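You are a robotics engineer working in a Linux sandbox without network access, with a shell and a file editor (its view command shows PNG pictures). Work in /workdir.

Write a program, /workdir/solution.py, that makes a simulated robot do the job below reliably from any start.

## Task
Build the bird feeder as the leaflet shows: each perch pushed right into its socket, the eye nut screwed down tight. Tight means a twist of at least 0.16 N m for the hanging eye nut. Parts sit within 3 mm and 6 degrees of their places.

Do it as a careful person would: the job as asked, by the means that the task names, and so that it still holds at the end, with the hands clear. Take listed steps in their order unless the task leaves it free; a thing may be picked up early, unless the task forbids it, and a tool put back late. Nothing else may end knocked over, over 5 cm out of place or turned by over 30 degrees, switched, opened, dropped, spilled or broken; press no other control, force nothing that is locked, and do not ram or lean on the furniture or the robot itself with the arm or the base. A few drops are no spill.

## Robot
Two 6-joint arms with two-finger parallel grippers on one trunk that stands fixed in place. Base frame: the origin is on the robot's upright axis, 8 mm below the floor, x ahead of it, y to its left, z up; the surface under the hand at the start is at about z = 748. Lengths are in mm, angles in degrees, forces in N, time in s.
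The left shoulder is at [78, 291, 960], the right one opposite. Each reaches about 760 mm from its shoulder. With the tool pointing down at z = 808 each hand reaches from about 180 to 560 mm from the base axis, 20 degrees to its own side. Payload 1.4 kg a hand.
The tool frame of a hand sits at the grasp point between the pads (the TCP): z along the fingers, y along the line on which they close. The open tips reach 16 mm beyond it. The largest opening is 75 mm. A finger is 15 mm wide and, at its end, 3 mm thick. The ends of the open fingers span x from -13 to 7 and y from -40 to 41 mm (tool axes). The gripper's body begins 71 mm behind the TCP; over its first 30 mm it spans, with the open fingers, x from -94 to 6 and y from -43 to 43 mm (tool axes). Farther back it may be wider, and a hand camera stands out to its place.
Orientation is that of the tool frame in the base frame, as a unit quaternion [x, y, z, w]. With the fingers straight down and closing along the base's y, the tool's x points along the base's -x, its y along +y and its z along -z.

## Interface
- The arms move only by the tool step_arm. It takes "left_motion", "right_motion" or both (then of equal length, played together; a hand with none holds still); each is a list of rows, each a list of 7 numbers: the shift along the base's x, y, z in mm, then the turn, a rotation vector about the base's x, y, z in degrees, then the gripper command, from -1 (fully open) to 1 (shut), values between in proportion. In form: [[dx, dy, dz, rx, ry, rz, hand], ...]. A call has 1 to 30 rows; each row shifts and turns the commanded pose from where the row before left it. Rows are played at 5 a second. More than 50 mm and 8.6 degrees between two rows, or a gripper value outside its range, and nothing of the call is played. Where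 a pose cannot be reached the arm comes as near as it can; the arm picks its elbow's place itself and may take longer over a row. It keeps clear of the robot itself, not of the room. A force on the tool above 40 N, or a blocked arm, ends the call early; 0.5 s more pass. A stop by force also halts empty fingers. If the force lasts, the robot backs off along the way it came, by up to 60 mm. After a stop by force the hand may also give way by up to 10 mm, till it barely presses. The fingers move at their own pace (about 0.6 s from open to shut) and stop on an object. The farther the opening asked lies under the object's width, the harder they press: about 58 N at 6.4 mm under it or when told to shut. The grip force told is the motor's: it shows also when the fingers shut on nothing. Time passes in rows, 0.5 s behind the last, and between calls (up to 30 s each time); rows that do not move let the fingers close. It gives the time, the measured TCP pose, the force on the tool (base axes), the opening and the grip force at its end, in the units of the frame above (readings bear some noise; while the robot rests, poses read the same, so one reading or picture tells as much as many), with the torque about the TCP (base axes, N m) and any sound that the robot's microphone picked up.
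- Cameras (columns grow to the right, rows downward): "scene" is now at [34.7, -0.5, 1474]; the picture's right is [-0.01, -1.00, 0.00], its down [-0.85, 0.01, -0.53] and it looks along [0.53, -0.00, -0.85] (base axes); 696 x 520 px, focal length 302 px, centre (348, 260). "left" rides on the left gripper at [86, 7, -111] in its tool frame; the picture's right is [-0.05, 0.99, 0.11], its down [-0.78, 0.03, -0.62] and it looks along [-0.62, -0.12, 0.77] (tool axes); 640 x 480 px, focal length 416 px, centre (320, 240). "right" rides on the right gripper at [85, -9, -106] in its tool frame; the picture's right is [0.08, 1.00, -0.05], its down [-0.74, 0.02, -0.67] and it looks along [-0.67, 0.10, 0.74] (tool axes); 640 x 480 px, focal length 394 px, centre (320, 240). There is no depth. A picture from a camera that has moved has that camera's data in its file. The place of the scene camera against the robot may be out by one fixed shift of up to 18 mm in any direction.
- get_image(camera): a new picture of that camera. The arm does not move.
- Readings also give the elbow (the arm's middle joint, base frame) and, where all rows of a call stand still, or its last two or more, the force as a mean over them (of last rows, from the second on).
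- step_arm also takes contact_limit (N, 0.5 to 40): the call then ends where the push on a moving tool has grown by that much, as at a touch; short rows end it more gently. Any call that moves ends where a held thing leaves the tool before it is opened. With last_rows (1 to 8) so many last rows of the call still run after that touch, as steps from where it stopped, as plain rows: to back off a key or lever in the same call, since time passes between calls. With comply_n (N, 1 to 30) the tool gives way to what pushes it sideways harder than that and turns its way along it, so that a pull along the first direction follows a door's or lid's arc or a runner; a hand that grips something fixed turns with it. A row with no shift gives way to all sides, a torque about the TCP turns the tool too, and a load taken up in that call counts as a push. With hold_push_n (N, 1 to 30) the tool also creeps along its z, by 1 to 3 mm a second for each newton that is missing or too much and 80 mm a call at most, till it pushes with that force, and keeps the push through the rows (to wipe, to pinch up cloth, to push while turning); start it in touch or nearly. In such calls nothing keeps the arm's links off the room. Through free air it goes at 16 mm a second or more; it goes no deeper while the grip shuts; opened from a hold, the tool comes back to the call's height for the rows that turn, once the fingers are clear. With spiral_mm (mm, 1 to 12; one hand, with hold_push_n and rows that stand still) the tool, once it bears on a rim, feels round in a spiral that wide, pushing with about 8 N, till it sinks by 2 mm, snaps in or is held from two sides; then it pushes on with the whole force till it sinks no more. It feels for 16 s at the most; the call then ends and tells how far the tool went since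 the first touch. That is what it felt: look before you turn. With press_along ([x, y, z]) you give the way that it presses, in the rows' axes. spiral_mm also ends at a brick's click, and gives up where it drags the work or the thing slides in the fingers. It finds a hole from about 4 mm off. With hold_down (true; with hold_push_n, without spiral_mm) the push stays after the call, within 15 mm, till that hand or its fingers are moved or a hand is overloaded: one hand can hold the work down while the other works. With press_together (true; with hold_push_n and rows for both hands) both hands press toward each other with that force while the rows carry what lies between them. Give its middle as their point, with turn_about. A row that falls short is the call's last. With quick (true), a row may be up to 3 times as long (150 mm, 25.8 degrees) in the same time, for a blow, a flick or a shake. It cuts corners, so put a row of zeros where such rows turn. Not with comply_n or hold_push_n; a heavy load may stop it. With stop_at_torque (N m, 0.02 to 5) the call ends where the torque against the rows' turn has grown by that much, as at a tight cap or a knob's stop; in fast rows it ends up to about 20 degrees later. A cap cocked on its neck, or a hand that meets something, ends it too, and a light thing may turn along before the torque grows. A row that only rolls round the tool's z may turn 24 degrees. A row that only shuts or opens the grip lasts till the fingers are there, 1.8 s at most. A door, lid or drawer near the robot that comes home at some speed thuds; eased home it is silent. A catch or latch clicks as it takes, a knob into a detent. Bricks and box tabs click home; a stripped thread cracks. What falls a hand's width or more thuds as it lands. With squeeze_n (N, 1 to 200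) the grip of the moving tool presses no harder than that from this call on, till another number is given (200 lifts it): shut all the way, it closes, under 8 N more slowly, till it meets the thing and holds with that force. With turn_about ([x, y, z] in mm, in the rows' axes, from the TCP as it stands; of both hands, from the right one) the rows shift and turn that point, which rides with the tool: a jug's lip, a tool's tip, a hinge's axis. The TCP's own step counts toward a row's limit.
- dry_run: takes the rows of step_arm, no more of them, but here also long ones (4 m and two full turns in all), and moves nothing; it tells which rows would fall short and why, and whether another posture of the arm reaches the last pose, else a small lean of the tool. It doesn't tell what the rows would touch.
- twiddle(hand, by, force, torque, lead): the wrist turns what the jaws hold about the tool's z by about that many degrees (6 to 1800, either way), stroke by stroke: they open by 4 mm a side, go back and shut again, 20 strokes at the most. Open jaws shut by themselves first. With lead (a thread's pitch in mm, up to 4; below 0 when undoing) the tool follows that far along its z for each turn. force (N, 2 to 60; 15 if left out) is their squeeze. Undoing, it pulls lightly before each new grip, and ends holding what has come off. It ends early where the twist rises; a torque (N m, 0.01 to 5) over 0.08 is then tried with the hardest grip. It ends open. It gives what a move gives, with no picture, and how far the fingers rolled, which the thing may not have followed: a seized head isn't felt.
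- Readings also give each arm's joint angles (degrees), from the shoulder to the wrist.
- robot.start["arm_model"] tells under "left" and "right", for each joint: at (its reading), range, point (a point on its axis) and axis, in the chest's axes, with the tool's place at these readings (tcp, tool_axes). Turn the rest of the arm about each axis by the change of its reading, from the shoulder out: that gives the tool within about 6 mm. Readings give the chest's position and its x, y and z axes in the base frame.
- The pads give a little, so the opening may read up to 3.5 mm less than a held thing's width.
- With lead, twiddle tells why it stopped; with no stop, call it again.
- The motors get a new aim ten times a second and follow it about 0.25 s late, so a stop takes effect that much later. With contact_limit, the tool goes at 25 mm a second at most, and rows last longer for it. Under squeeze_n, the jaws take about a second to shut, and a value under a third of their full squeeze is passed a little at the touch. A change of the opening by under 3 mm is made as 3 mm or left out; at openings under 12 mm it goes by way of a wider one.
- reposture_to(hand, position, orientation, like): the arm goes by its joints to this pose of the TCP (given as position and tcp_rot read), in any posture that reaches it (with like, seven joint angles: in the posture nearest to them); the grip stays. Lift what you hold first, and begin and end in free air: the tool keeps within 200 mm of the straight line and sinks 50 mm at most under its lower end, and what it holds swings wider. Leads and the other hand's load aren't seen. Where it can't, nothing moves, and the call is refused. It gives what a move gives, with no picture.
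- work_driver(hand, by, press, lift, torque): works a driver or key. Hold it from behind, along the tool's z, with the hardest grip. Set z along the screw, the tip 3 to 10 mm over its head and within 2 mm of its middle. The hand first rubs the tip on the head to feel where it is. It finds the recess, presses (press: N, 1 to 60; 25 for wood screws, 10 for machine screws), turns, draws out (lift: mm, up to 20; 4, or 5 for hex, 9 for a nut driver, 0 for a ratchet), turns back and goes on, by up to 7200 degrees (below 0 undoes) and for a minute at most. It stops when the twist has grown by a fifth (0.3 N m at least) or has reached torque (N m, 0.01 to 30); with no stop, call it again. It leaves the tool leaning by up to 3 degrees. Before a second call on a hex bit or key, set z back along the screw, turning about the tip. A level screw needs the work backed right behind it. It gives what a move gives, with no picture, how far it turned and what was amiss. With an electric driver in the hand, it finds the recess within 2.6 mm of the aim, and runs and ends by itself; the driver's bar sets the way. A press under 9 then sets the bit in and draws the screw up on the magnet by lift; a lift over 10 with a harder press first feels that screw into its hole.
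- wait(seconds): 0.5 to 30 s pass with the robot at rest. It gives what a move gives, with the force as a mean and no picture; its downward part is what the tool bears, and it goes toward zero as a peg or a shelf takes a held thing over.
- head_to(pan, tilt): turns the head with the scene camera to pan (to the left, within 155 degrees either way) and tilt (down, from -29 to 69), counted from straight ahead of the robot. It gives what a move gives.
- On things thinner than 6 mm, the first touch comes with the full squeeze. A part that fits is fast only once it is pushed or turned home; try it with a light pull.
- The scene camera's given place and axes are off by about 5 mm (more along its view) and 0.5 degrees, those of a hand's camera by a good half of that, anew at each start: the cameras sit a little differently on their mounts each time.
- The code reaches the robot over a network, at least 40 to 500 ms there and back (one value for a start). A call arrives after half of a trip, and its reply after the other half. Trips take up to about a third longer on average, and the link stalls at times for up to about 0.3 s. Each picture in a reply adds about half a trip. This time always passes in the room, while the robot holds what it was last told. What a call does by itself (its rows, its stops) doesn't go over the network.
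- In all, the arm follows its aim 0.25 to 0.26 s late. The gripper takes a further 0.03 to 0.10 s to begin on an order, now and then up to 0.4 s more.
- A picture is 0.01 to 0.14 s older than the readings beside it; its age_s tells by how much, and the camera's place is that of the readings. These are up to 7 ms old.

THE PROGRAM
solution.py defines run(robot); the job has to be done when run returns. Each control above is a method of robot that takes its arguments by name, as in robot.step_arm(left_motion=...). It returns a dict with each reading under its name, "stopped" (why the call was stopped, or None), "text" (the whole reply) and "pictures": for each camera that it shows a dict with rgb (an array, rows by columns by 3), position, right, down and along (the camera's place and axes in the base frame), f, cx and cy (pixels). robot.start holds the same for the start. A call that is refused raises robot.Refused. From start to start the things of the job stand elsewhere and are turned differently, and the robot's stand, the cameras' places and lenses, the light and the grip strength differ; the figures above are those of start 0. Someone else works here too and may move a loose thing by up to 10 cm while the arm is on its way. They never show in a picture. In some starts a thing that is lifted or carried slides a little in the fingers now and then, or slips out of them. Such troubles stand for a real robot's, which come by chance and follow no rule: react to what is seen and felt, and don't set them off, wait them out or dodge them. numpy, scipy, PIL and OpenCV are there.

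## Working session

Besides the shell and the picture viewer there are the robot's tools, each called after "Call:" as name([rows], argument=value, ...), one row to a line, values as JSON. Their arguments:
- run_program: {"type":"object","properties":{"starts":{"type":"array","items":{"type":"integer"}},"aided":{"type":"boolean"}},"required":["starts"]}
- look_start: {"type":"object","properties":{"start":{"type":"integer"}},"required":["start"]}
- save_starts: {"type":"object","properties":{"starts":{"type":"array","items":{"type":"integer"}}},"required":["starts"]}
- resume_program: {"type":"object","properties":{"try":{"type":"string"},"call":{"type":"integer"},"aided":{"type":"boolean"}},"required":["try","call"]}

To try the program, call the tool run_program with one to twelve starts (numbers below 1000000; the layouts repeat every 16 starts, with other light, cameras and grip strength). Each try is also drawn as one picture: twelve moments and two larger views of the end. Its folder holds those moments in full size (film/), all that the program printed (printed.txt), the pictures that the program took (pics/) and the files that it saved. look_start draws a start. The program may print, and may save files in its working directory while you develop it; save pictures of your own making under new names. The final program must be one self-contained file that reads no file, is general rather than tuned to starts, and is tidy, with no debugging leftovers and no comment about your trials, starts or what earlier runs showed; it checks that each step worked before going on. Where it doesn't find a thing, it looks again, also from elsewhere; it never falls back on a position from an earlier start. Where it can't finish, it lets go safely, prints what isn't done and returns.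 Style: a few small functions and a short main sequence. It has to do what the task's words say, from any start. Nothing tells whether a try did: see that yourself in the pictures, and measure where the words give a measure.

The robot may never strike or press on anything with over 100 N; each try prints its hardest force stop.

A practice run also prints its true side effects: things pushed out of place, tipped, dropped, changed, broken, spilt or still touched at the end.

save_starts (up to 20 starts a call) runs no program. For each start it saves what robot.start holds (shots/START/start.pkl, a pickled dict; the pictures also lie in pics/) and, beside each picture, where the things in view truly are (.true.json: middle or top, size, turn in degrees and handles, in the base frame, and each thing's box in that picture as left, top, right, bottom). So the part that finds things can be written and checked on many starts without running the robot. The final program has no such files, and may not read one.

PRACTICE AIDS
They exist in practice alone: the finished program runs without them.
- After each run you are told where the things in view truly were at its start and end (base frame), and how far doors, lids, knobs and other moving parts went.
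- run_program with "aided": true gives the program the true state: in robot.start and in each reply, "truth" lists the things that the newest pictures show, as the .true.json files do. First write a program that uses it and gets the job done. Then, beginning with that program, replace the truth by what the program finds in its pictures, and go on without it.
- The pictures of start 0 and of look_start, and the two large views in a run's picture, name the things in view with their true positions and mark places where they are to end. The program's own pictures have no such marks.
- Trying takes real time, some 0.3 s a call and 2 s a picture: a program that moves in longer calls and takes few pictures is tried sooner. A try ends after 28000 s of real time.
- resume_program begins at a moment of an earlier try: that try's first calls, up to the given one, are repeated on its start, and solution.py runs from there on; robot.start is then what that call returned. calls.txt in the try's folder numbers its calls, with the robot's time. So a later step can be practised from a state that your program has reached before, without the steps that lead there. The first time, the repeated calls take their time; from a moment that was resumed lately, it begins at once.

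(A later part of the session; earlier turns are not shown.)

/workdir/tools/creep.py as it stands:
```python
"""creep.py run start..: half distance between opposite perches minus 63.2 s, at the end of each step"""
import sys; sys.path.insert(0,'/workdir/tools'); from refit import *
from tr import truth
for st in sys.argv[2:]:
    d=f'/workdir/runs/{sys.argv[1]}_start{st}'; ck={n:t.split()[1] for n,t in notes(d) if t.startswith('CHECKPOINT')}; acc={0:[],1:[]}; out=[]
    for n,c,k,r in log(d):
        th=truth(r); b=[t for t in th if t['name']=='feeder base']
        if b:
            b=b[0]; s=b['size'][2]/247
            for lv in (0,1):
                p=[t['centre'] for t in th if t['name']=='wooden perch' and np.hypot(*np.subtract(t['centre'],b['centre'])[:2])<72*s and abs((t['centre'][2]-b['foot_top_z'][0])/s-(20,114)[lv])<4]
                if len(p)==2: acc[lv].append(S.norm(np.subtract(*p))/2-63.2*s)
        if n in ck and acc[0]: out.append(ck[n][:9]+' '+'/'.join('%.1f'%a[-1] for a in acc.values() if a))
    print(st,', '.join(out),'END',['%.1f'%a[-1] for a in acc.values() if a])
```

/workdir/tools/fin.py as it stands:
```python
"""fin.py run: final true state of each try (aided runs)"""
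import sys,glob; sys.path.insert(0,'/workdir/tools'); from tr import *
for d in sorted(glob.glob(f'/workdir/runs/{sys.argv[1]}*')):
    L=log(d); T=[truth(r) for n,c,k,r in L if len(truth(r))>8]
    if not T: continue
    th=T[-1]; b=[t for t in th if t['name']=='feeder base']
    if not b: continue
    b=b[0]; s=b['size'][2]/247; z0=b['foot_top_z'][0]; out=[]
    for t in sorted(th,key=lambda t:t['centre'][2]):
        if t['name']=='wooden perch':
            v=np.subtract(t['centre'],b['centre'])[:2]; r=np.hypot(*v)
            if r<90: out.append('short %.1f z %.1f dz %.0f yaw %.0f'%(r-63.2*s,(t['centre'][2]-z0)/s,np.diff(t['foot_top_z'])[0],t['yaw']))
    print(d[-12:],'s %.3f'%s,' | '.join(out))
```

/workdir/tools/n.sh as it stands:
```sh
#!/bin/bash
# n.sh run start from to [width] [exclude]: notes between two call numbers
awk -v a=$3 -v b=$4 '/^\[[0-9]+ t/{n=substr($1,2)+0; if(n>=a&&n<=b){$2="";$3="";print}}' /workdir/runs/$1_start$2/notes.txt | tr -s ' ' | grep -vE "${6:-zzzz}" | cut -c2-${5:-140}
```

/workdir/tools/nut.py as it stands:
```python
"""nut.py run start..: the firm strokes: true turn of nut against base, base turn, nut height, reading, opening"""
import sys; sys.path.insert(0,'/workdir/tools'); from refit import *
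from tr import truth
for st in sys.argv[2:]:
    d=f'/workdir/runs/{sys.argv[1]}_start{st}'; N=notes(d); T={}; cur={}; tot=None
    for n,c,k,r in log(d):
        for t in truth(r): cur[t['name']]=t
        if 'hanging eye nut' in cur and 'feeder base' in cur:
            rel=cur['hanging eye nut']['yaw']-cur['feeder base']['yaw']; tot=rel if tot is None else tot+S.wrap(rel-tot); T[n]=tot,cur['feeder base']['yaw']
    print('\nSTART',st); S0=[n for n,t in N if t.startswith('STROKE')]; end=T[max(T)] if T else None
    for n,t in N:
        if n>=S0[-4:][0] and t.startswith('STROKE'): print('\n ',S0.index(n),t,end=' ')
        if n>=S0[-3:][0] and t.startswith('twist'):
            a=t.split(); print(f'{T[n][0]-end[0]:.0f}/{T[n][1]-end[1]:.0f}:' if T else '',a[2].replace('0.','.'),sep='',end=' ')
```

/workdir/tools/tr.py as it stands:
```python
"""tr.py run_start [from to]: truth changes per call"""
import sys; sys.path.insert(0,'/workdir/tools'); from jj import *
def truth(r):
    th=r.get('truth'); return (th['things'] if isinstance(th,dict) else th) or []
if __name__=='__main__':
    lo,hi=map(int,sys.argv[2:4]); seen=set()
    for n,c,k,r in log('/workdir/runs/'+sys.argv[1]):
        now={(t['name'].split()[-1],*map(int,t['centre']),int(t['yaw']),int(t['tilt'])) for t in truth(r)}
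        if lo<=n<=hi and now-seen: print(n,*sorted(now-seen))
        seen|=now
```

Call:
run_program(starts=[65,66,70,71,72,73,74,75,76,77,78,79], aided=true)

```text
start 65: the program ran to its end; ended at 1471 s after 746 calls; force stops 0; side effects: none; picture: runs/041_start65/film.png
truly, at the start (base frame, mm): feeder base middle [434.0, 95.0, 861.0], turned -92.0 degrees; seed cone middle [541.0, 338.0, 759.0], turned 156.0 degrees; port ring middle [755.0, 127.0, 770.0], turned 33.0 degrees; wooden perch middle [308.0, -173.0, 758.0], turned 52.0 degrees; wooden perch middle [338.0, -197.0, 758.0], turned -128.0 degrees; seed tube middle [554.0, -6.0, 767.0], turned -105.0 degrees; port ring middle [677.0, 252.0, 770.0], turned 76.0 degrees; wooden perch middle [368.0, -220.0, 758.0], turned -128.0 degrees; wooden perch middle [398.0, -244.0, 758.0], turned -128.0 degrees; seed tube middle [661.0, 48.0, 767.0], turned 75.0 degrees; tube lid middle [248.0, -391.0, 754.0], turned -1.0 degrees; rain roof middle [537.0, -166.0, 760.0], turned -12.0 degrees; hanging eye nut middle [493.0, -286.0, 750.0], turned 129.0 degrees; perch rest middle [353.0, -208.0, 750.0], turned -128.0 degrees
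truly, at the end (base frame, mm): feeder base middle [436.0, 90.0, 861.0], turned -95.0 degrees; port ring middle [435.0, 90.0, 865.0], turned 66.0 degrees; wooden perch middle [457.0, 147.0, 761.0], turned 69.0 degrees; seed tube middle [435.0, 90.0, 820.0], turned -68.0 degrees; port ring middle [435.0, 90.0, 775.0], turned 68.0 degrees; wooden perch middle [410.0, 33.0, 851.0], turned -114.0 degrees; wooden perch middle [413.0, 33.0, 761.0], turned -112.0 degrees; rain roof middle [435.0, 89.0, 950.0], turned 57.0 degrees; hanging eye nut middle [436.0, 90.0, 988.0], turned -39.0 degrees
/workdir/src/d_arm.py:145: UserWarning: Gimbal lock detected. Setting third angle to zero since it is not possible to uniquely determine all angles.
  (joints, reach), (bare, bare_reach) = (joint_angles(shoulder, tools) for shoulder in (self.shoulder.pose(), self.mount))
The feeder is built.

start 66: the program ran to its end; ended at 1683 s after 830 calls; force stops 0; side effects: none; picture: runs/041_start66/film.png
truly, at the start (base frame, mm): feeder base middle [492.0, 113.0, 861.0], turned 3.0 degrees; seed cone middle [430.0, 407.0, 757.0], turned -165.0 degrees; port ring middle [544.0, 505.0, 768.0], turned 66.0 degrees; wooden perch middle [431.0, -48.0, 755.0], turned 104.0 degrees; wooden perch middle [465.0, -30.0, 755.0], turned 99.0 degrees; seed tube middle [367.0, 202.0, 764.0], turned -98.0 degrees; port ring middle [575.0, 369.0, 768.0], turned -57.0 degrees; wooden perch middle [498.0, -12.0, 754.0], turned 88.0 degrees; wooden perch middle [537.0, -19.0, 755.0], turned 99.0 degrees; seed tube middle [563.0, -261.0, 764.0], turned -146.0 degrees; tube lid middle [471.0, 269.0, 751.0], turned 9.0 degrees; rain roof middle [638.0, -26.0, 757.0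], turned -87.0 degrees; hanging eye nut middle [574.0, -158.0, 747.0], turned -18.0 degrees; perch rest middle [483.0, -28.0, 747.0], turned -81.0 degrees
truly, at the end (base frame, mm): feeder base middle [490.0, 115.0, 861.0], turned 2.0 degrees; port ring middle [489.0, 115.0, 866.0], turned 76.0 degrees; wooden perch middle [505.0, 177.0, 759.0], turned 76.0 degrees; wooden perch middle [473.0, 54.0, 851.0], turned 75.0 degrees; seed tube middle [489.0, 115.0, 819.0], turned -108.0 degrees; port ring middle [490.0, 116.0, 773.0], turned -104.0 degrees; wooden perch middle [504.0, 176.0, 852.0], turned -104.0 degrees; wooden perch middle [475.0, 53.0, 759.0], turned 77.0 degrees; rain roof middle [490.0, 115.0, 954.0], turned -68.0 degrees; hanging eye nut middle [490.0, 115.0, 993.0], turned -109.0 degrees
The feeder is built.

start 70: the program ran to its end; ended at 1705 s after 803 calls; force stops 0; side effects: none; picture: runs/041_start70/film.png
truly, at the start (base frame, mm): feeder base middle [468.0, 106.0, 863.0], turned -20.0 degrees; seed cone middle [470.0, 240.0, 761.0], turned 110.0 degrees; port ring middle [495.0, 347.0, 772.0], turned -8.0 degrees; wooden perch middle [367.0, -160.0, 760.0], turned 83.0 degrees; wooden perch middle [406.0, -157.0, 760.0], turned 83.0 degrees; seed tube middle [372.0, 282.0, 768.0], turned 53.0 degrees; port ring middle [569.0, 298.0, 772.0], turned -104.0 degrees; wooden perch middle [442.0, -161.0, 760.0], turned -97.0 degrees; wooden perch middle [478.0, -165.0, 760.0], turned -97.0 degrees; seed tube middle [388.0, 447.0, 768.0], turned 16.0 degrees; tube lid middle [481.0, -275.0, 756.0], turned -40.0 degrees; rain roof middle [588.0, -110.0, 761.0], turned -44.0 degrees; hanging eye nut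 middle [706.0, -214.0, 752.0], turned -15.0 degrees; perch rest middle [424.0, -159.0, 752.0], turned -97.0 degrees
truly, at the end (base frame, mm): feeder base middle [470.0, 110.0, 863.0], turned -21.0 degrees; port ring middle [470.0, 110.0, 867.0], turned -82.0 degrees; wooden perch middle [463.0, 171.0, 763.0], turned 97.0 degrees; wooden perch middle [461.0, 171.0, 853.0], turned 98.0 degrees; seed tube middle [469.0, 110.0, 822.0], turned 10.0 degrees; port ring middle [470.0, 109.0, 777.0], turned -84.0 degrees; wooden perch middle [478.0, 49.0, 853.0], turned -82.0 degrees; wooden perch middle [476.0, 48.0, 763.0], turned -85.0 degrees; rain roof middle [470.0, 110.0, 953.0], turned -75.0 degrees; hanging eye nut middle [470.0, 110.0, 991.0], turned 121.0 degrees
The feeder is built.

start 71: the program ran to its end; ended at 1618 s after 732 calls; force stops 0; side effects: none; picture: runs/041_start71/film.png
truly, at the start (base frame, mm): feeder base middle [504.0, -155.0, 858.0], turned -117.0 degrees; seed cone middle [341.0, -185.0, 756.0], turned -103.0 degrees; port ring middle [480.0, 238.0, 768.0], turned -62.0 degrees; wooden perch middle [336.0, -286.0, 756.0], turned 77.0 degrees; wooden perch middle [369.0, -294.0, 756.0], turned 77.0 degrees; seed tube middle [692.0, -189.0, 764.0], turned 159.0 degrees; port ring middle [686.0, 80.0, 768.0], turned 63.0 degrees; wooden perch middle [402.0, -301.0, 756.0], turned 74.0 degrees; wooden perch middle [435.0, -309.0, 756.0], turned 77.0 degrees; seed tube middle [487.0, 59.0, 764.0], turned 119.0 degrees; tube lid middle [536.0, -495.0, 751.0], turned 65.0 degrees; rain roof middle [583.0, -313.0, 757.0], turned 179.0 degrees; hanging eye nut middle [380.0, -392.0, 747.0], turned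 102.0 degrees; perch rest middle [385.0, -298.0, 748.0], turned -103.0 degrees
truly, at the end (base frame, mm): feeder base middle [502.0, -150.0, 858.0], turned -122.0 degrees; port ring middle [501.0, -151.0, 862.0], turned -116.0 degrees; wooden perch middle [528.0, -95.0, 758.0], turned 65.0 degrees; wooden perch middle [528.0, -96.0, 849.0], turned 64.0 degrees; seed tube middle [501.0, -151.0, 817.0], turned 177.0 degrees; port ring middle [502.0, -150.0, 772.0], turned 64.0 degrees; wooden perch middle [473.0, -205.0, 848.0], turned 62.0 degrees; wooden perch middle [476.0, -206.0, 758.0], turned 65.0 degrees; rain roof middle [502.0, -150.0, 948.0], turned 154.0 degrees; hanging eye nut middle [502.0, -150.0, 986.0], turned 113.0 degrees
The feeder is built.

start 72: the program ran to its end; ended at 1930 s after 856 calls; force stops 0; side effects: none; picture: runs/041_start72/film.png
truly, at the start (base frame, mm): feeder base middle [534.0, -105.0, 878.0], turned -14.0 degrees; seed cone middle [387.0, 74.0, 767.0], turned -107.0 degrees; port ring middle [477.0, 95.0, 779.0], turned -38.0 degrees; wooden perch middle [327.0, -226.0, 765.0], turned 76.0 degrees; wooden perch middle [360.0, -235.0, 765.0], turned 76.0 degrees; seed tube middle [725.0, 28.0, 775.0], turned 140.0 degrees; port ring middle [523.0, 262.0, 779.0], turned 159.0 degrees; wooden perch middle [393.0, -243.0, 765.0], turned -107.0 degrees; wooden perch middle [426.0, -251.0, 765.0], turned 76.0 degrees; seed tube middle [477.0, 389.0, 775.0], turned -90.0 degrees; tube lid middle [321.0, -405.0, 761.0], turned -110.0 degrees; rain roof middle [562.0, -343.0, 767.0], turned -88.0 degrees; hanging eye nut middle [432.0, -337.0, 757.0], turned 95.0 degrees; perch rest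 middle [376.0, -239.0, 756.0], turned -104.0 degrees
truly, at the end (base frame, mm): feeder base middle [537.0, -96.0, 878.0], turned -23.0 degrees; port ring middle [538.0, -96.0, 784.0], turned -127.0 degrees; wooden perch middle [579.0, -43.0, 769.0], turned 52.0 degrees; wooden perch middle [576.0, -42.0, 868.0], turned -125.0 degrees; seed tube middle [537.0, -95.0, 833.0], turned -148.0 degrees; port ring middle [538.0, -96.0, 883.0], turned 55.0 degrees; wooden perch middle [497.0, -150.0, 769.0], turned -127.0 degrees; wooden perch middle [499.0, -151.0, 867.0], turned 55.0 degrees; rain roof middle [537.0, -96.0, 976.0], turned -88.0 degrees; hanging eye nut middle [537.0, -96.0, 1018.0], turned -152.0 degrees
The feeder is built.

start 73: the program ran to its end; ended at 1690 s after 841 calls; force stops 0; side effects: none; picture: runs/041_start73/film.png
truly, at the start (base frame, mm): feeder base middle [607.0, -66.0, 869.0], turned 177.0 degrees; seed cone middle [458.0, 197.0, 764.0], turned 119.0 degrees; port ring middle [586.0, 106.0, 776.0], turned 92.0 degrees; wooden perch middle [357.0, -230.0, 762.0], turned -94.0 degrees; wooden perch middle [394.0, -232.0, 762.0], turned -94.0 degrees; seed tube middle [425.0, 69.0, 772.0], turned 18.0 degrees; port ring middle [651.0, 257.0, 776.0], turned -111.0 degrees; wooden perch middle [431.0, -235.0, 762.0], turned -91.0 degrees; wooden perch middle [469.0, -237.0, 762.0], turned -94.0 degrees; seed tube middle [493.0, 344.0, 772.0], turned 63.0 degrees; tube lid middle [439.0, -128.0, 759.0], turned 166.0 degrees; rain roof middle [583.0, -257.0, 765.0], turned -98.0 degrees; hanging eye nut middle [461.0, -367.0, 755.0], turned -15.0 degrees; perch rest middle [413.0, -233.0, 754.0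], turned -94.0 degrees
truly, at the end (base frame, mm): feeder base middle [608.0, -48.0, 869.0], turned 156.0 degrees; port ring middle [609.0, -48.0, 781.0], turned -114.0 degrees; wooden perch middle [635.0, 10.0, 766.0], turned -113.0 degrees; wooden perch middle [584.0, -106.0, 859.0], turned -112.0 degrees; seed tube middle [608.0, -48.0, 827.0], turned 11.0 degrees; port ring middle [609.0, -48.0, 873.0], turned -113.0 degrees; wooden perch middle [633.0, 10.0, 859.0], turned -113.0 degrees; wooden perch middle [583.0, -106.0, 766.0], turned -115.0 degrees; seed tube middle [609.0, -48.0, 920.0], turned -27.0 degrees; rain roof middle [609.0, -48.0, 961.0], turned -59.0 degrees; hanging eye nut middle [608.0, -48.0, 1001.0], turned 141.0 degrees
The feeder is built.

start 74: the program ran to its end; ended at 1716 s after 689 calls; force stops 0; side effects: none; picture: runs/041_start74/film.png
truly, at the start (base frame, mm): feeder base middle [495.0, 115.0, 867.0], turned 114.0 degrees; seed cone middle [356.0, 462.0, 766.0], turned -29.0 degrees; port ring middle [686.0, 51.0, 777.0], turned 51.0 degrees; wooden perch middle [403.0, -45.0, 764.0], turned -73.0 degrees; wooden perch middle [437.0, -36.0, 764.0], turned 105.0 degrees; seed tube middle [612.0, 316.0, 773.0], turned -169.0 degrees; port ring middle [429.0, 323.0, 777.0], turned 169.0 degrees; wooden perch middle [471.0, -27.0, 764.0], turned -71.0 degrees; wooden perch middle [504.0, -17.0, 764.0], turned 105.0 degrees; seed tube middle [486.0, 415.0, 773.0], turned -74.0 degrees; tube lid middle [414.0, -273.0, 761.0], turned 38.0 degrees; rain roof middle [691.0, -199.0, 766.0], turned -82.0 degrees; hanging eye nut middle [684.0, -336.0, 757.0], turned -176.0 degrees; perch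 rest middle [454.0, -31.0, 756.0], turned -75.0 degrees
truly, at the end (base frame, mm): feeder base middle [494.0, 116.0, 867.0], turned 108.0 degrees; port ring middle [493.0, 117.0, 782.0], turned 62.0 degrees; wooden perch middle [465.0, 63.0, 768.0], turned -117.0 degrees; wooden perch middle [468.0, 61.0, 858.0], turned 66.0 degrees; seed tube middle [493.0, 117.0, 827.0], turned -163.0 degrees; port ring middle [493.0, 117.0, 871.0], turned 65.0 degrees; wooden perch middle [523.0, 170.0, 768.0], turned 61.0 degrees; rain roof middle [493.0, 116.0, 956.0], turned -56.0 degrees; hanging eye nut middle [494.0, 116.0, 995.0], turned 112.0 degrees
The feeder is built.

start 75: the program ran to its end; ended at 1840 s after 870 calls; force stops 0; side effects: none; picture: runs/041_start75/film.png
truly, at the start (base frame, mm): feeder base middle [592.0, 35.0, 853.0], turned -116.0 degrees; seed cone middle [345.0, -221.0, 748.0], turned 104.0 degrees; port ring middle [468.0, 162.0, 759.0], turned -27.0 degrees; wooden perch middle [366.0, -126.0, 747.0], turned 101.0 degrees; wooden perch middle [400.0, -120.0, 747.0], turned 101.0 degrees; seed tube middle [401.0, 297.0, 755.0], turned -80.0 degrees; port ring middle [509.0, 245.0, 759.0], turned -24.0 degrees; wooden perch middle [434.0, -113.0, 747.0], turned 101.0 degrees; wooden perch middle [468.0, -106.0, 747.0], turned -79.0 degrees; seed tube middle [439.0, 425.0, 755.0], turned -137.0 degrees; tube lid middle [682.0, 179.0, 743.0], turned -58.0 degrees; rain roof middle [605.0, -208.0, 749.0], turned -137.0 degrees; hanging eye nut middle [439.0, -309.0, 739.0], turned -7.0 degrees; perch rest middle [417.0, -116.0, 739.0], turned -79.0 degrees
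truly, at the end (base frame, mm): feeder base middle [591.0, 53.0, 853.0], turned -81.0 degrees; port ring middle [590.0, 52.0, 764.0], turned -37.0 degrees; wooden perch middle [475.0, -8.0, 735.0], turned 62.0 degrees; seed tube middle [590.0, 51.0, 811.0], turned -63.0 degrees; port ring middle [591.0, 51.0, 857.0], turned -37.0 degrees; wooden perch middle [501.0, 9.0, 735.0], turned -123.0 degrees; seed tube middle [591.0, 51.0, 904.0], turned -99.0 degrees; rain roof middle [592.0, 53.0, 945.0], turned -114.0 degrees; hanging eye nut middle [591.0, 53.0, 985.0], turned 47.0 degrees
The feeder is built.

start 76: the program ran to its end; ended at 1766 s after 817 calls; force stops 0; side effects: none; picture: runs/041_start76/film.png
truly, at the start (base frame, mm): feeder base middle [472.0, -67.0, 874.0], turned -117.0 degrees; seed cone middle [639.0, 38.0, 764.0], turned -149.0 degrees; port ring middle [626.0, 244.0, 776.0], turned -101.0 degrees; wooden perch middle [432.0, -201.0, 761.0], turned -86.0 degrees; wooden perch middle [466.0, -199.0, 761.0], turned 94.0 degrees; seed tube middle [637.0, 409.0, 771.0], turned 160.0 degrees; port ring middle [467.0, 163.0, 776.0], turned 177.0 degrees; wooden perch middle [499.0, -196.0, 761.0], turned 94.0 degrees; wooden perch middle [533.0, -194.0, 761.0], turned -86.0 degrees; seed tube middle [512.0, 351.0, 771.0], turned -175.0 degrees; tube lid middle [653.0, -122.0, 758.0], turned -39.0 degrees; rain roof middle [757.0, -324.0, 764.0], turned -11.0 degrees; hanging eye nut middle [546.0, -346.0, 754.0], turned -6.0 degrees; perch rest middle [483.0, -198.0, 752.0], turned -86.0 degrees
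truly, at the end (base frame, mm): feeder base middle [474.0, -69.0, 874.0], turned -118.0 degrees; port ring middle [474.0, -69.0, 879.0], turned -130.0 degrees; wooden perch middle [517.0, -18.0, 864.0], turned 50.0 degrees; wooden perch middle [431.0, -120.0, 864.0], turned 51.0 degrees; port ring middle [474.0, -69.0, 781.0], turned -131.0 degrees; wooden perch middle [517.0, -18.0, 766.0], turned -130.0 degrees; wooden perch middle [430.0, -120.0, 766.0], turned -130.0 degrees; seed tube middle [473.0, -68.0, 830.0], turned 72.0 degrees; rain roof middle [474.0, -68.0, 971.0], turned 39.0 degrees; hanging eye nut middle [474.0, -69.0, 1013.0], turned -110.0 degrees
The feeder is built.

start 77: the program ran to its end; ended at 1496 s after 655 calls; force stops 0; side effects: none; picture: runs/041_start77/film.png
truly, at the start (base frame, mm): feeder base middle [470.0, 15.0, 878.0], turned 103.0 degrees; seed cone middle [560.0, 193.0, 768.0], turned 27.0 degrees; port ring middle [372.0, 245.0, 780.0], turned -33.0 degrees; wooden perch middle [247.0, -182.0, 765.0], turned 93.0 degrees; wooden perch middle [284.0, -180.0, 765.0], turned 93.0 degrees; seed tube middle [482.0, 410.0, 776.0], turned 68.0 degrees; port ring middle [572.0, 351.0, 780.0], turned -27.0 degrees; wooden perch middle [322.0, -178.0, 765.0], turned -87.0 degrees; wooden perch middle [359.0, -153.0, 765.0], turned 83.0 degrees; seed tube middle [317.0, 134.0, 776.0], turned 29.0 degrees; tube lid middle [308.0, -381.0, 762.0], turned -28.0 degrees; rain roof middle [492.0, -191.0, 768.0], turned 112.0 degrees; hanging eye nut middle [437.0, -359.0, 758.0], turned 177.0 degrees; perch rest middle [303.0, -179.0, 757.0], turned -87.0 degrees
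truly, at the end (base frame, mm): feeder base middle [472.0, 9.0, 878.0], turned 101.0 degrees; port ring middle [472.0, 9.0, 785.0], turned -83.0 degrees; wooden perch middle [462.0, 75.0, 868.0], turned 98.0 degrees; wooden perch middle [480.0, -57.0, 868.0], turned 97.0 degrees; port ring middle [472.0, 9.0, 883.0], turned -82.0 degrees; wooden perch middle [463.0, 75.0, 770.0], turned -83.0 degrees; wooden perch middle [480.0, -58.0, 770.0], turned 98.0 degrees; seed tube middle [471.0, 9.0, 834.0], turned -21.0 degrees; rain roof middle [472.0, 10.0, 976.0], turned 82.0 degrees; hanging eye nut middle [472.0, 9.0, 1017.0], turned 45.0 degrees
The feeder is built.

start 78: the program ran to its end; ended at 1360 s after 704 calls; force stops 0; side effects: none; picture: runs/041_start78/film.png
truly, at the start (base frame, mm): feeder base middle [490.0, 262.0, 867.0], turned -67.0 degrees; seed cone middle [475.0, -114.0, 762.0], turned 105.0 degrees; port ring middle [292.0, 247.0, 773.0], turned -77.0 degrees; wooden perch middle [314.0, -20.0, 761.0], turned -71.0 degrees; wooden perch middle [348.0, -8.0, 761.0], turned -71.0 degrees; seed tube middle [370.0, 437.0, 769.0], turned 140.0 degrees; port ring middle [462.0, 500.0, 773.0], turned -22.0 degrees; wooden perch middle [382.0, 3.0, 761.0], turned -71.0 degrees; wooden perch middle [415.0, 15.0, 761.0], turned -70.0 degrees; seed tube middle [297.0, 604.0, 769.0], turned -28.0 degrees; tube lid middle [262.0, 469.0, 756.0], turned 97.0 degrees; rain roof middle [556.0, 93.0, 762.0], turned 3.0 degrees; hanging eye nut middle [583.0, -87.0, 752.0], turned 167.0 degrees; perch rest middle [365.0, -3.0, 752.0], turned -71.0 degrees
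truly, at the end (base frame, mm): feeder base middle [491.0, 271.0, 867.0], turned -77.0 degrees; port ring middle [490.0, 271.0, 778.0], turned -90.0 degrees; wooden perch middle [490.0, 207.0, 764.0], turned -90.0 degrees; wooden perch middle [490.0, 335.0, 857.0], turned -91.0 degrees; seed tube middle [490.0, 272.0, 825.0], turned 86.0 degrees; port ring middle [490.0, 271.0, 872.0], turned -91.0 degrees; wooden perch middle [488.0, 208.0, 857.0], turned -92.0 degrees; wooden perch middle [490.0, 335.0, 764.0], turned -90.0 degrees; rain roof middle [491.0, 270.0, 960.0], turned -23.0 degrees; hanging eye nut middle [491.0, 271.0, 1000.0], turned -122.0 degrees
The feeder is built.

start 79: the program ran to its end; ended at 1566 s after 731 calls; force stops 0; side effects: none; picture: runs/041_start79/film.png
truly, at the start (base frame, mm): feeder base middle [578.0, 270.0, 875.0], turned 103.0 degrees; seed cone middle [288.0, 269.0, 763.0], turned -51.0 degrees; port ring middle [420.0, 440.0, 775.0], turned 159.0 degrees; wooden perch middle [387.0, 16.0, 762.0], turned 130.0 degrees; wooden perch middle [415.0, 39.0, 762.0], turned 132.0 degrees; seed tube middle [265.0, 435.0, 771.0], turned 163.0 degrees; port ring middle [459.0, 575.0, 775.0], turned 44.0 degrees; wooden perch middle [442.0, 62.0, 762.0], turned 130.0 degrees; wooden perch middle [469.0, 85.0, 762.0], turned 134.0 degrees; seed tube middle [417.0, 234.0, 771.0], turned -5.0 degrees; tube lid middle [271.0, 569.0, 758.0], turned 4.0 degrees; rain roof middle [471.0, -133.0, 764.0], turned 51.0 degrees; hanging eye nut middle [578.0, 49.0, 753.0], turned 168.0 degrees; perch rest middle [428.0, 51.0, 753.0], turned -50.0 degrees
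truly, at the end (base frame, mm): feeder base middle [525.0, 192.0, 875.0], turned 93.0 degrees; port ring middle [525.0, 192.0, 781.0], turned 74.0 degrees; wooden perch middle [507.0, 127.0, 765.0], turned -106.0 degrees; wooden perch middle [543.0, 256.0, 765.0], turned 75.0 degrees; port ring middle [524.0, 191.0, 879.0], turned -104.0 degrees; wooden perch middle [509.0, 126.0, 864.0], turned 76.0 degrees; wooden perch middle [540.0, 257.0, 864.0], turned 77.0 degrees; seed tube middle [525.0, 191.0, 830.0], turned -28.0 degrees; rain roof middle [526.0, 192.0, 973.0], turned -18.0 degrees; hanging eye nut middle [525.0, 192.0, 1015.0], turned -155.0 degrees
The feeder is built.
```

```bash
cd /workdir; export OMP_NUM_THREADS=1 PYTHONPATH=$PYTHONPATH:/workdir; grep -E "TROUBLE|DRAG|LOST|REFUSED|STOPPED" runs/041_*/notes.txt | grep -v "left the tool" | cut -c15-150 | sed 's/.notes.txt//'; python tools/fin.py 041 | sed 's/ dz [0-9]*//g'| cut -c10-200; python tools/creep.py 041 75; grep -E "STEP|PERCHED|TURN" runs/041_start75/notes.txt | tail -19 | cut -c1-80
```

```text
66:[227 t469 w756] TROUBLE the tube has slid too far in the fingers
66:[357 t734 w1168] TROUBLE a place is out of the right arm's reach
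66:[372 t766 w1219] TROUBLE a place is out of the right arm's reach
70:[542 t1129 w1879] TROUBLE the nut is not where it was
71:[10 t28 w51] LOST tube 0.65 0 [483.07  58.81 742.25]
72:[226 t514 w773] TROUBLE the jaws missed the tube
72:[253 t594 w839] TROUBLE the jaws missed the tube
73:[340 t680 w1071] STOPPED stopped in row 18 (left hand): the arm was blocked (arm near the other arm); the commanded pose is
73:[804 t1601 w3001] TROUBLE there is no room to push a perch in
73:[819 t1637 w3034] TROUBLE there is no room to push a perch in
75:[189 t381 w617] STOPPED stopped in row 20 (left hand): the arm was blocked (arm near the other arm); the commanded pose is 
75:[189 t381 w618] REFUSED
75:[189 t381 w618] REFUSED
75:[832 t1748 w3239] TROUBLE there is no room to push a perch in
75:[847 t1786 w3273] TROUBLE there is no room to push a perch in
76:[247 t534 w880] TROUBLE the tube has slid too far in the fingers
76:[326 t704 w1130] TROUBLE the ring is not where it was
76:[331 t716 w1142] LOST ring 0.51 0 [589.19 203.88 744.11]
79:[30 t68 w115] DRAG [-40. -80.   0.] 15.09 left
79:[71 t169 w226] TROUBLE the cone has slid too far in the fingers
t65 s 0.955 short 0.4 z 18.8 yaw 69 | short 1.1 z 18.8 yaw -112 | short 2.3 z 113.0 yaw -114
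t66 s 0.988 short 1.4 z 20.2 yaw 76 | short 1.4 z 20.2 yaw 77 | short 0.9 z 113.4 yaw 75 | short 0.2 z 114.4 yaw -104
t70 s 0.964 short 0.5 z 19.7 yaw 97 | short 1.4 z 19.7 yaw -85 | short 0.8 z 113.1 yaw 98 | short 0.6 z 113.1 yaw -82
t71 s 0.960 short 0.2 z 18.8 yaw 65 | short 1.1 z 18.8 yaw 65 | short 1.5 z 112.6 yaw 62 | short -0.7 z 113.6 yaw 64
t72 s 1.049 short 1.4 z 20.0 yaw 52 | short 0.9 z 20.0 yaw -127 | short 0.6 z 113.5 yaw 55 | short 0.3 z 114.4 yaw -125
t73 s 0.988 short 1.5 z 19.2 yaw -113 | short 0.7 z 19.2 yaw -115 | short 0.3 z 113.4 yaw -112 | short 0.7 z 113.4 yaw -113
t74 s 0.955 short 0.0 z 19.9 yaw -117 | short 0.9 z 19.9 yaw 61 | short 0.5 z 114.1 yaw 66
t75 s 0.992 
t76 s 1.040 short 0.9 z 20.2 yaw -130 | short 1.6 z 20.2 yaw -130 | short 0.9 z 114.4 yaw 50 | short 0.9 z 114.4 yaw 51
t77 s 1.040 short 0.9 z 19.2 yaw -83 | short 1.7 z 19.2 yaw 98 | short 1.0 z 113.4 yaw 98 | short 0.7 z 113.4 yaw 97
t78 s 0.996 short 1.1 z 20.1 yaw -90 | short 1.1 z 20.1 yaw -90 | short 1.1 z 113.5 yaw -91 | short 0.1 z 113.5 yaw -92
t79 s 1.049 short 1.2 z 19.1 yaw -106 | short 0.2 z 19.1 yaw 75 | short 1.6 z 113.5 yaw 76 | short 0.4 z 113.5 yaw 77
75 second_pe 0.2, lower_tub 0.7, upper_rin 0.7, third_per 0.4, fourth_pe 1.0/0.6, lining_up 0.9/0.2, upper_tub 0.9/-0.1, lid 0.9/-0.1, roof 0.9/0.4, eye_nut 0.4/0.4, tightenin 2.3/0.8, finding_t 2.3/0.8, checking_ 2.3/0.8, checking_ 2.3/0.8, checking_ 2.3/0.8, checking_ 2.3/0.8 END ['2.3', '0.8']
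[592 t1272 w2171] STEP tightening the nut
[812 t1700 w3195] STEP finding the perches again
[816 t1713 w3207] TURN 93.22
[816 t1713 w3207] STEP checking perch 1
[818 t1722 w3214] PERCHED 7.43 93.92 0.17
[820 t1729 w3219] PERCHED 0.0 93.74 0
[820 t1729 w3219] STEP checking perch 2
[822 t1732 w3223] PERCHED -24.28 94.69 0.59
[824 t1735 w3226] PERCHED 12.5 95.82 0.21
[824 t1735 w3226] STEP checking perch 3
[826 t1738 w3229] PERCHED 18.54 93.22 0.53
[828 t1740 w3232] PERCHED -16.47 93.46 0.54
[828 t1740 w3232] STEP checking perch 4
[830 t1743 w3235] PERCHED 5.03 95.69 0.68
[832 t1748 w3239] PERCHED 4.98 95.74 0.73
[845 t1779 w3266] PERCHED 6.41 96.22 0.54
[847 t1786 w3273] PERCHED 12.19 98.0 0.74
[860 t1818 w3299] PERCHED -9.77 101.14 0.58
[862 t1826 w3305] PERCHED 1.79 100.76 0.75
```

View /workdir/runs/041_start75/film.png

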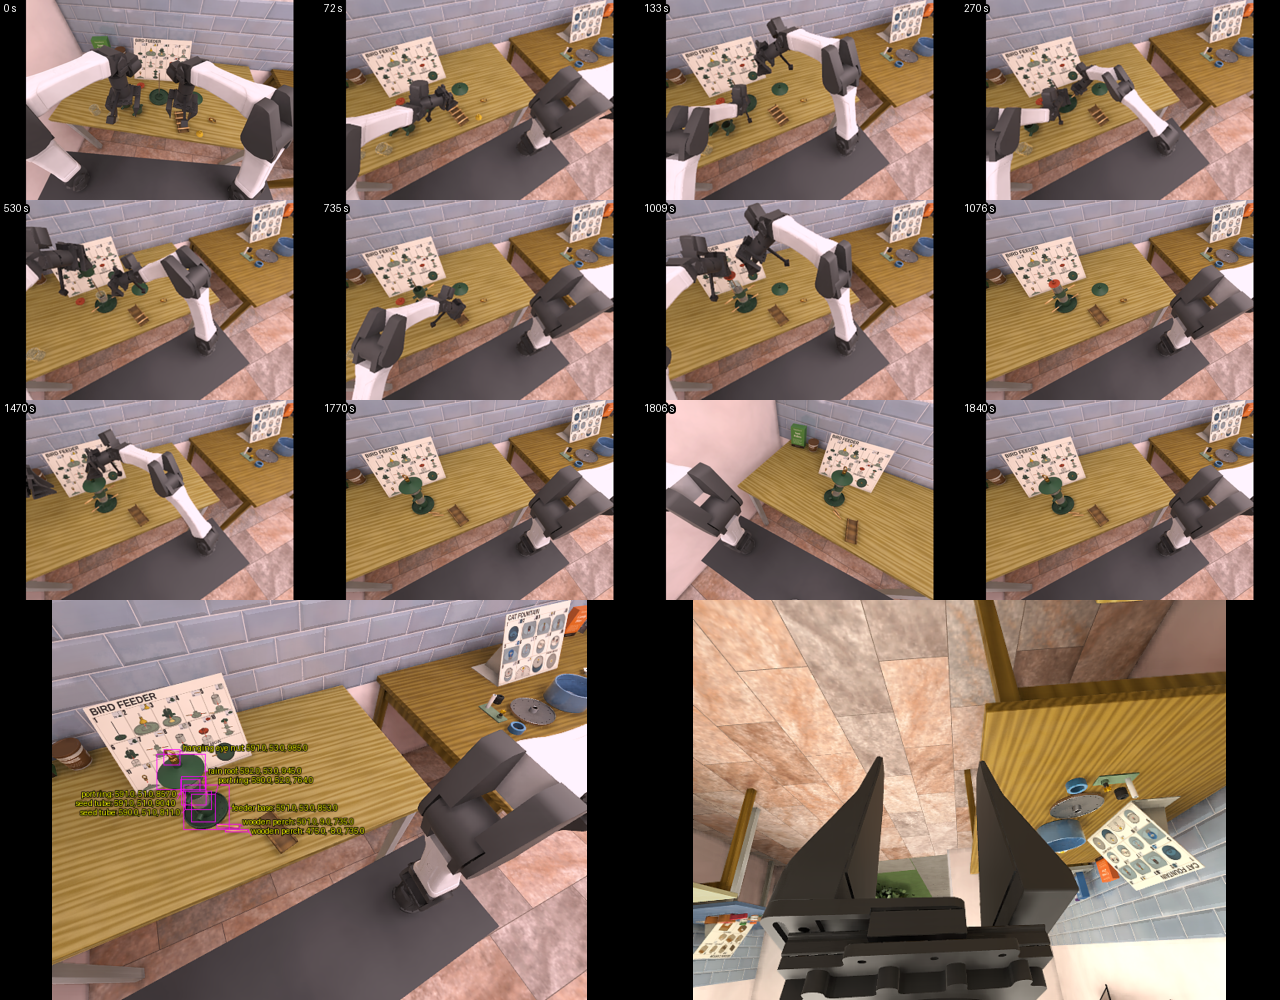

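```bash
cd /workdir; export OMP_NUM_THREADS=1 PYTHONPATH=$PYTHONPATH:/workdir; tools/n.sh 041 75 745 816 110 "look|seek|settle" | awk '{printf "%s;",$0}' | cut -c1-2600; echo;  python tools/tr.py 041_start75 760 816 | sed "s/[(),']//g" | cut -c1-190 | tail -32; python - <<'E'
import sys; sys.path.insert(0,'/workdir/tools'); from jj import *
for n,c,k,r in log('/workdir/runs/041_start75'):
    for l in r['text'].splitlines():
        if n>590 and ('sound' in l or 'heard' in l or 'thud' in l or 'crack' in l): print(n,l[:150])
E
```

```text
745 twist 77.2 0.06 29.1 0.03 [ 2.5 -0.4 15. ];746 twist 70.4 0.13 29.1 0.1 [ 3. 0.3 14.3];747 twist 63.6 0.14 29.1 0.11 [ 3.6 1. 15.3];748 twist 56.8 0.06 29.1 0.04 [ 2.5 0.8 15.8];749 twist 50.0 0.06 29.1 0.04 [ 1.8 0.2 15.7];750 twist 43.2 0.09 29.1 0.07 [ 2.8 0.3 15.1];751 twist 36.4 0.1 29.1 0.1 [-0.2 -0.9 15.1];752 twist 29.6 0.11 29.1 0.11 [ 0.3 -1.6 15.4];753 twist 22.8 0.09 29.1 0.13 [-7.3 -5.2 17.5];754 twist 16.0 0.13 29.1 0.16 [-6.4 -4.6 17.8];755 twist 9.2 0.16 29.1 0.19 [-5.7 -3.6 17. ];756 twist 2.4 0.14 29.1 0.17 [-5.3 -3.7 17. ];757 twist -4.4 0.24 5.6 0.25 [-0.4 -2.4 14.7];761 gap 0.7;765 STROKE 86.94 29.4;768 twist 77.2 0.36 29.4 0.32 [ 5.2 1.3 14.2];769 twist 70.4 -0.01 28.5 -0.04 [ 2.6 -0.3 15.2];770 twist 63.6 -0.13 27.3 -0.15 [ 2.4 -0.6 15.6];774 gap 0.87;778 STROKE 118.73 29.4;781 twist 77.2 0.16 29.1 0.12 [ 3. 0.8 15.7];782 twist 70.4 -0.02 28.5 -0.04 [ 1. 0. 15.8];783 twist 63.6 -0.14 27.3 -0.16 [ 0.9 0.3 16.5];787 gap 0.85;790 STROKE 118.59 29.4;793 twist 77.2 0.25 29.1 0.19 [ 6.9 2.4 16.1];794 twist 70.4 -0.03 28.2 -0.05 [ 2.3 -0.7 16. ];795 twist 63.6 -0.18 27.0 -0.2 [ 1.7 -0.1 16.1];799 gap 0.61;801 STROKE 16.09 5.3;804 twist 61.3 0.41 5.6 0.38 [ 3.8 -0.2 15.8];805 twist 54.69 0.39 5.6 0.38 [ 0.2 -1.4 15. ];806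 twist 48.08 0.35 5.6 0.35 [-1.5 -2.1 14.8];807 twist 41.47 0.48 5.6 0.48 [-0.5 -0.8 15. ];811 gap 0.68;812 CHECKPOINT tightening_the_nut call 812;812 STEP finding the perches again;816 TURN 93.22;816 CHECKPOINT finding_the_perches_again call 816;816 STEP checking perch 1;816 stand by -0.0 300 20 0.69;

765 base 591 35 853 -127 0 lid 591 35 934 -56 0 nut 591 35 985 -2 0 perch 582 97 843 96 67 perch 597 -30 750 -84 45 perch 597 -29 843 96 67 ring 589 34 857 -83 0 ring 590 35 764 -83 0 tube 5
768 tube 590 34 904 -145 0
770 perch 583 99 750 96 4
771 base 591 35 853 -126 0 nut 591 35 985 -1 0 perch 582 97 843 97 67 perch 583 99 750 97 3 perch 598 -30 750 -84 45 perch 598 -29 843 97 67 ring 590 34 857 -82 0 ring 591 35 764 -83 0 roof 
782 perch 583 99 750 97 4
784 base 592 35 853 -126 0 lid 591 35 934 -55 0 nut 592 35 985 0 0 perch 599 -29 750 -83 45 ring 591 35 764 -82 0 tube 591 34 904 -144 0
793 perch 599 -30 750 -83 45
796 base 601 44 853 -61 0 lid 602 44 934 10 0 nut 601 44 985 68 0 perch 475 -8 737 62 100 perch 507 8 735 -131 97 perch 715 77 744 -159 96 perch 727 60 735 -49 121 ring 601 43 857 -17 0 ring
797 perch 475 -8 735 62 101 perch 510 5 735 -130 157 perch 712 46 740 -158 124 perch 721 55 735 -49 135
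804 base 599 42 853 -64 0 lid 600 42 934 6 0 nut 599 42 985 64 0 perch 508 5 735 -127 157 ring 599 40 857 -21 0 ring 599 41 764 -21 0 roof 600 42 945 -98 0 tube 599 41 811 -46 0 tube 600 41 
805 base 595 44 853 -69 0 lid 596 43 934 1 0 nut 595 44 985 59 0 perch 506 7 735 -123 151 ring 595 42 857 -26 0 ring 595 43 764 -26 0 roof 596 44 945 -103 0 tube 595 43 811 -51 0 tube 596 43
806 base 592 48 853 -75 0 lid 593 48 934 -5 0 nut 592 48 985 53 0 perch 501 9 735 -123 84 ring 592 46 857 -31 0 ring 592 47 764 -32 0 roof 593 48 945 -108 0 tube 592 47 811 -57 0 tube 593 47
807 base 591 53 853 -81 0 lid 591 52 934 -10 0 nut 591 53 985 47 0 ring 590 51 857 -37 0 ring 590 52 764 -37 0 roof 592 53 945 -114 0 tube 590 51 811 -63 0 tube 591 51 904 -99 0
808 lid 591 52 934 -11 0 ring 591 51 857 -37 0
796 heard: thud, thud
```

```bash
cd /workdir; export OMP_NUM_THREADS=1 PYTHONPATH=$PYTHONPATH:/workdir; for s in 65 66 70 71 72 73 74 76 77 78 79; do echo -n "$s: "; sed -n '/finding the perches again/,$p' runs/041_start$s/notes.txt | grep -E "TURN|PERCHED" | cut -d' ' -f4- | awk '$1=="TURN"{printf "TURN %s: ",$2} $1=="PERCHED"{printf "%s/%s ",$2,$4}'; echo; done; tools/n.sh 041 73 780 792 250 | grep -E "scene|seek perch"; python tools/nut.py 041 65 66 70 71 72 73 74 76 77 78 79 | grep -E "START|:" | cut -c1-200
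```

```text
65: TURN 68.28: -0.32/0.83 -0.16/0.7 0.75/0.76 0.34/0.87 
66: TURN 76.56: 0.72/0.77 0.34/0.7 -0.28/0.91 -0.1/0.84 
70: TURN 96.77: 0.37/0.57 0.06/0.52 1.28/0.72 0.27/0.94 0.22/0.71 
71: TURN 65.17: -0.94/0.54 -0.51/0.77 -1.02/0.73 -0.54/0.92 
72: TURN 53.5: 0.9/0.62 1.27/0.8 1.56/0.98 -0.31/0.72 0.24/1.0 
73: TURN -102.98: -21.54/0.34 -7.63/0.86 0.2/0.69 -0.0/0 5.67/1.0 0.0/0 5.38/0.99 -2.12/0.91 1.76/0.6 -0.0/0 
74: TURN 61.77: 0.03/0.68 0.66/0.68 -0.97/0.55 -0.32/0.66 
76: TURN 49.33: 0.5/0.79 1.04/0.74 -0.36/0.61 0.14/0.83 
77: TURN 97.76: 1.42/0.68 0.59/0.73 0.21/1.04 0.09/1.0 
78: TURN 90.45: 0.81/0.69 0.29/0.7 -0.36/0.74 -0.26/0.79 
79: TURN 76.06: 0.24/0.66 0.29/0.81 -0.18/0.99 0.13/0.93 
START 65
  15 STROKE 101.13 28.0 204/3:.09 198/3:.06 190/3:.03 183/3:.07 176/3:.02 170/3:.13 163/3:.02 156/3:.06 149/3:.13 141/3:.1 135/3:.1 127/3:.14 120/3:.05 113/3:.16 106/3:.11 
  16 STROKE 29.14 5.3 97/3:-.01 90/3:.05 83/3:.13 77/3:.11 70/3:.14 63/3:.11 57/3:.13 50/3:.24 43/3:.19 37/3:.26 31/3:.24 
  17 STROKE 101.91 28.0 24/3:.18 17/3:.25 10/3:.26 5/2:.46 0/0:.35 
START 66
  14 STROKE 101.94 29.1 96/1:-.12 90/1:-.1 83/1:-.1 76/1:-.09 69/1:-.06 62/1:.02 55/1:.09 48/1:.05 42/0:.14 34/0:.08 27/0:.33 21/0:.31 14/0:.26 7/0:.32 1/0:.52 
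START 70
  15 STROKE 102.2 28.5 226/1:.14 219/1:.07 212/1:.09 206/1:.05 199/1:.07 192/1:.08 185/1:.04 178/1:.06 171/1:.04 164/1:.04 157/1:.07 150/1:-.0 143/1:.0 136/1:.0 130/1:-.01 
  16 STROKE 27.49 5.3 120/1:.01 114/1:.06 106/1:.03 100/1:.09 92/1:.06 85/1:.03 79/1:.06 72/1:.08 65/1:.14 58/1:.06 52/1:.08 
  17 STROKE 102.09 28.1 45/1:.16 38/1:.12 31/1:.14 24/1:.21 18/1:.29 11/1:.35 5/1:.33 0/0:.33 
START 71
  16 STROKE 102.23 27.7 61/5:-.01 
  17 STROKE 6.88 5.3 54/5:.01 48/5:.1 41/5:.09 36/4:.07 30/3:.12 23/3:.12 17/3:.28 10/3:.29 4/2:.33 1/0:.48 
START 72
  18 STROKE 101.01 31.1 108/8:.12 102/8:.08 95/8:.13 88/8:.07 81/8:.07 74/8:.06 67/8:.1 60/8:.12 55/8:.07 47/8:.07 41/8:.14 34/8:.09 28/7:.18 22/7:.23 15/7:.1 
  19 STROKE 27.13 5.9 9/4:.33 3/4:.47 0/0:.4 
START 73
  20 STROKE 98.09 29.6 9/4:.32 9/4:.49 8/4:.09 8/4:.04 9/4:-.16 
  21 STROKE 136.86 29.6 9/5:.4 9/5:.31 9/5:.04 9/5:-.05 
  22 STROKE 129.85 29.6 5/5:.56 0/5:.58 0/0:.8 
START 74
  14 STROKE 100.58 27.7 50/4:.03 43/4:.14 36/4:.09 29/4:.21 23/4:.36 16/4:.28 10/3:.49 4/3:.39 0/0:.39 
START 76
  15 STROKE 28.64 5.7 87/1:.08 80/1:.04 73/1:.07 66/1:.07 60/1:.1 53/1:.1 46/1:.09 40/1:.18 33/1:.12 27/1:.26 20/1:.17 
  16 STROKE 102.71 31.0 14/0:.38 7/0:.22 1/0:.48 
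START 77
  14 STROKE 101.3 31.0 111/1:.11 104/1:.14 97/1:.09 90/1:.02 83/1:.11 71/1:.1 34/0:.34 
  15 STROKE 146.7 5.9 33/0:.17 26/0:.36 20/0:.24 13/0:.29 7/0:.38 1/0:.45 
START 78
  13 STROKE 100.39 29.2 238/10:.0 230/10:-.01 223/10:.01 217/10:.07 210/10:.06 203/10:.05 196/10:.07 189/10:.06 182/10:.1 175/10:.08 168/10:.06 161/10:.08 154/10:.02 147/10:.08 140/10:.11 
  14 STROKE 30.11 5.5 129/10:.05 122/10:-.02 116/10:.05 109/10:.06 103/10:.05 96/10:.1 89/10:.07 83/10:.05 77/10:.06 69/10:.02 63/10:.08 
  15 STROKE 101.83 29.2 56/10:.02 49/10:.04 42/10:.06 35/10:.06 29/10:.19 22/10:.2 15/10:.16 9/10:.26 3/9:.31 1/5:.29 0/1:.48 
START 79
  12 STROKE 88.93 32.0 91/12:.03 84/12:.09 77/12:.08 70/12:.08 63/12:.15 57/12:.08 50/12:.11 44/12:.08 37/12:.24 37/12:.12 36/12:.11 
  13 STROKE 175.68 6.0 6/6:.31 2/4:.41 0/0:.4 
```

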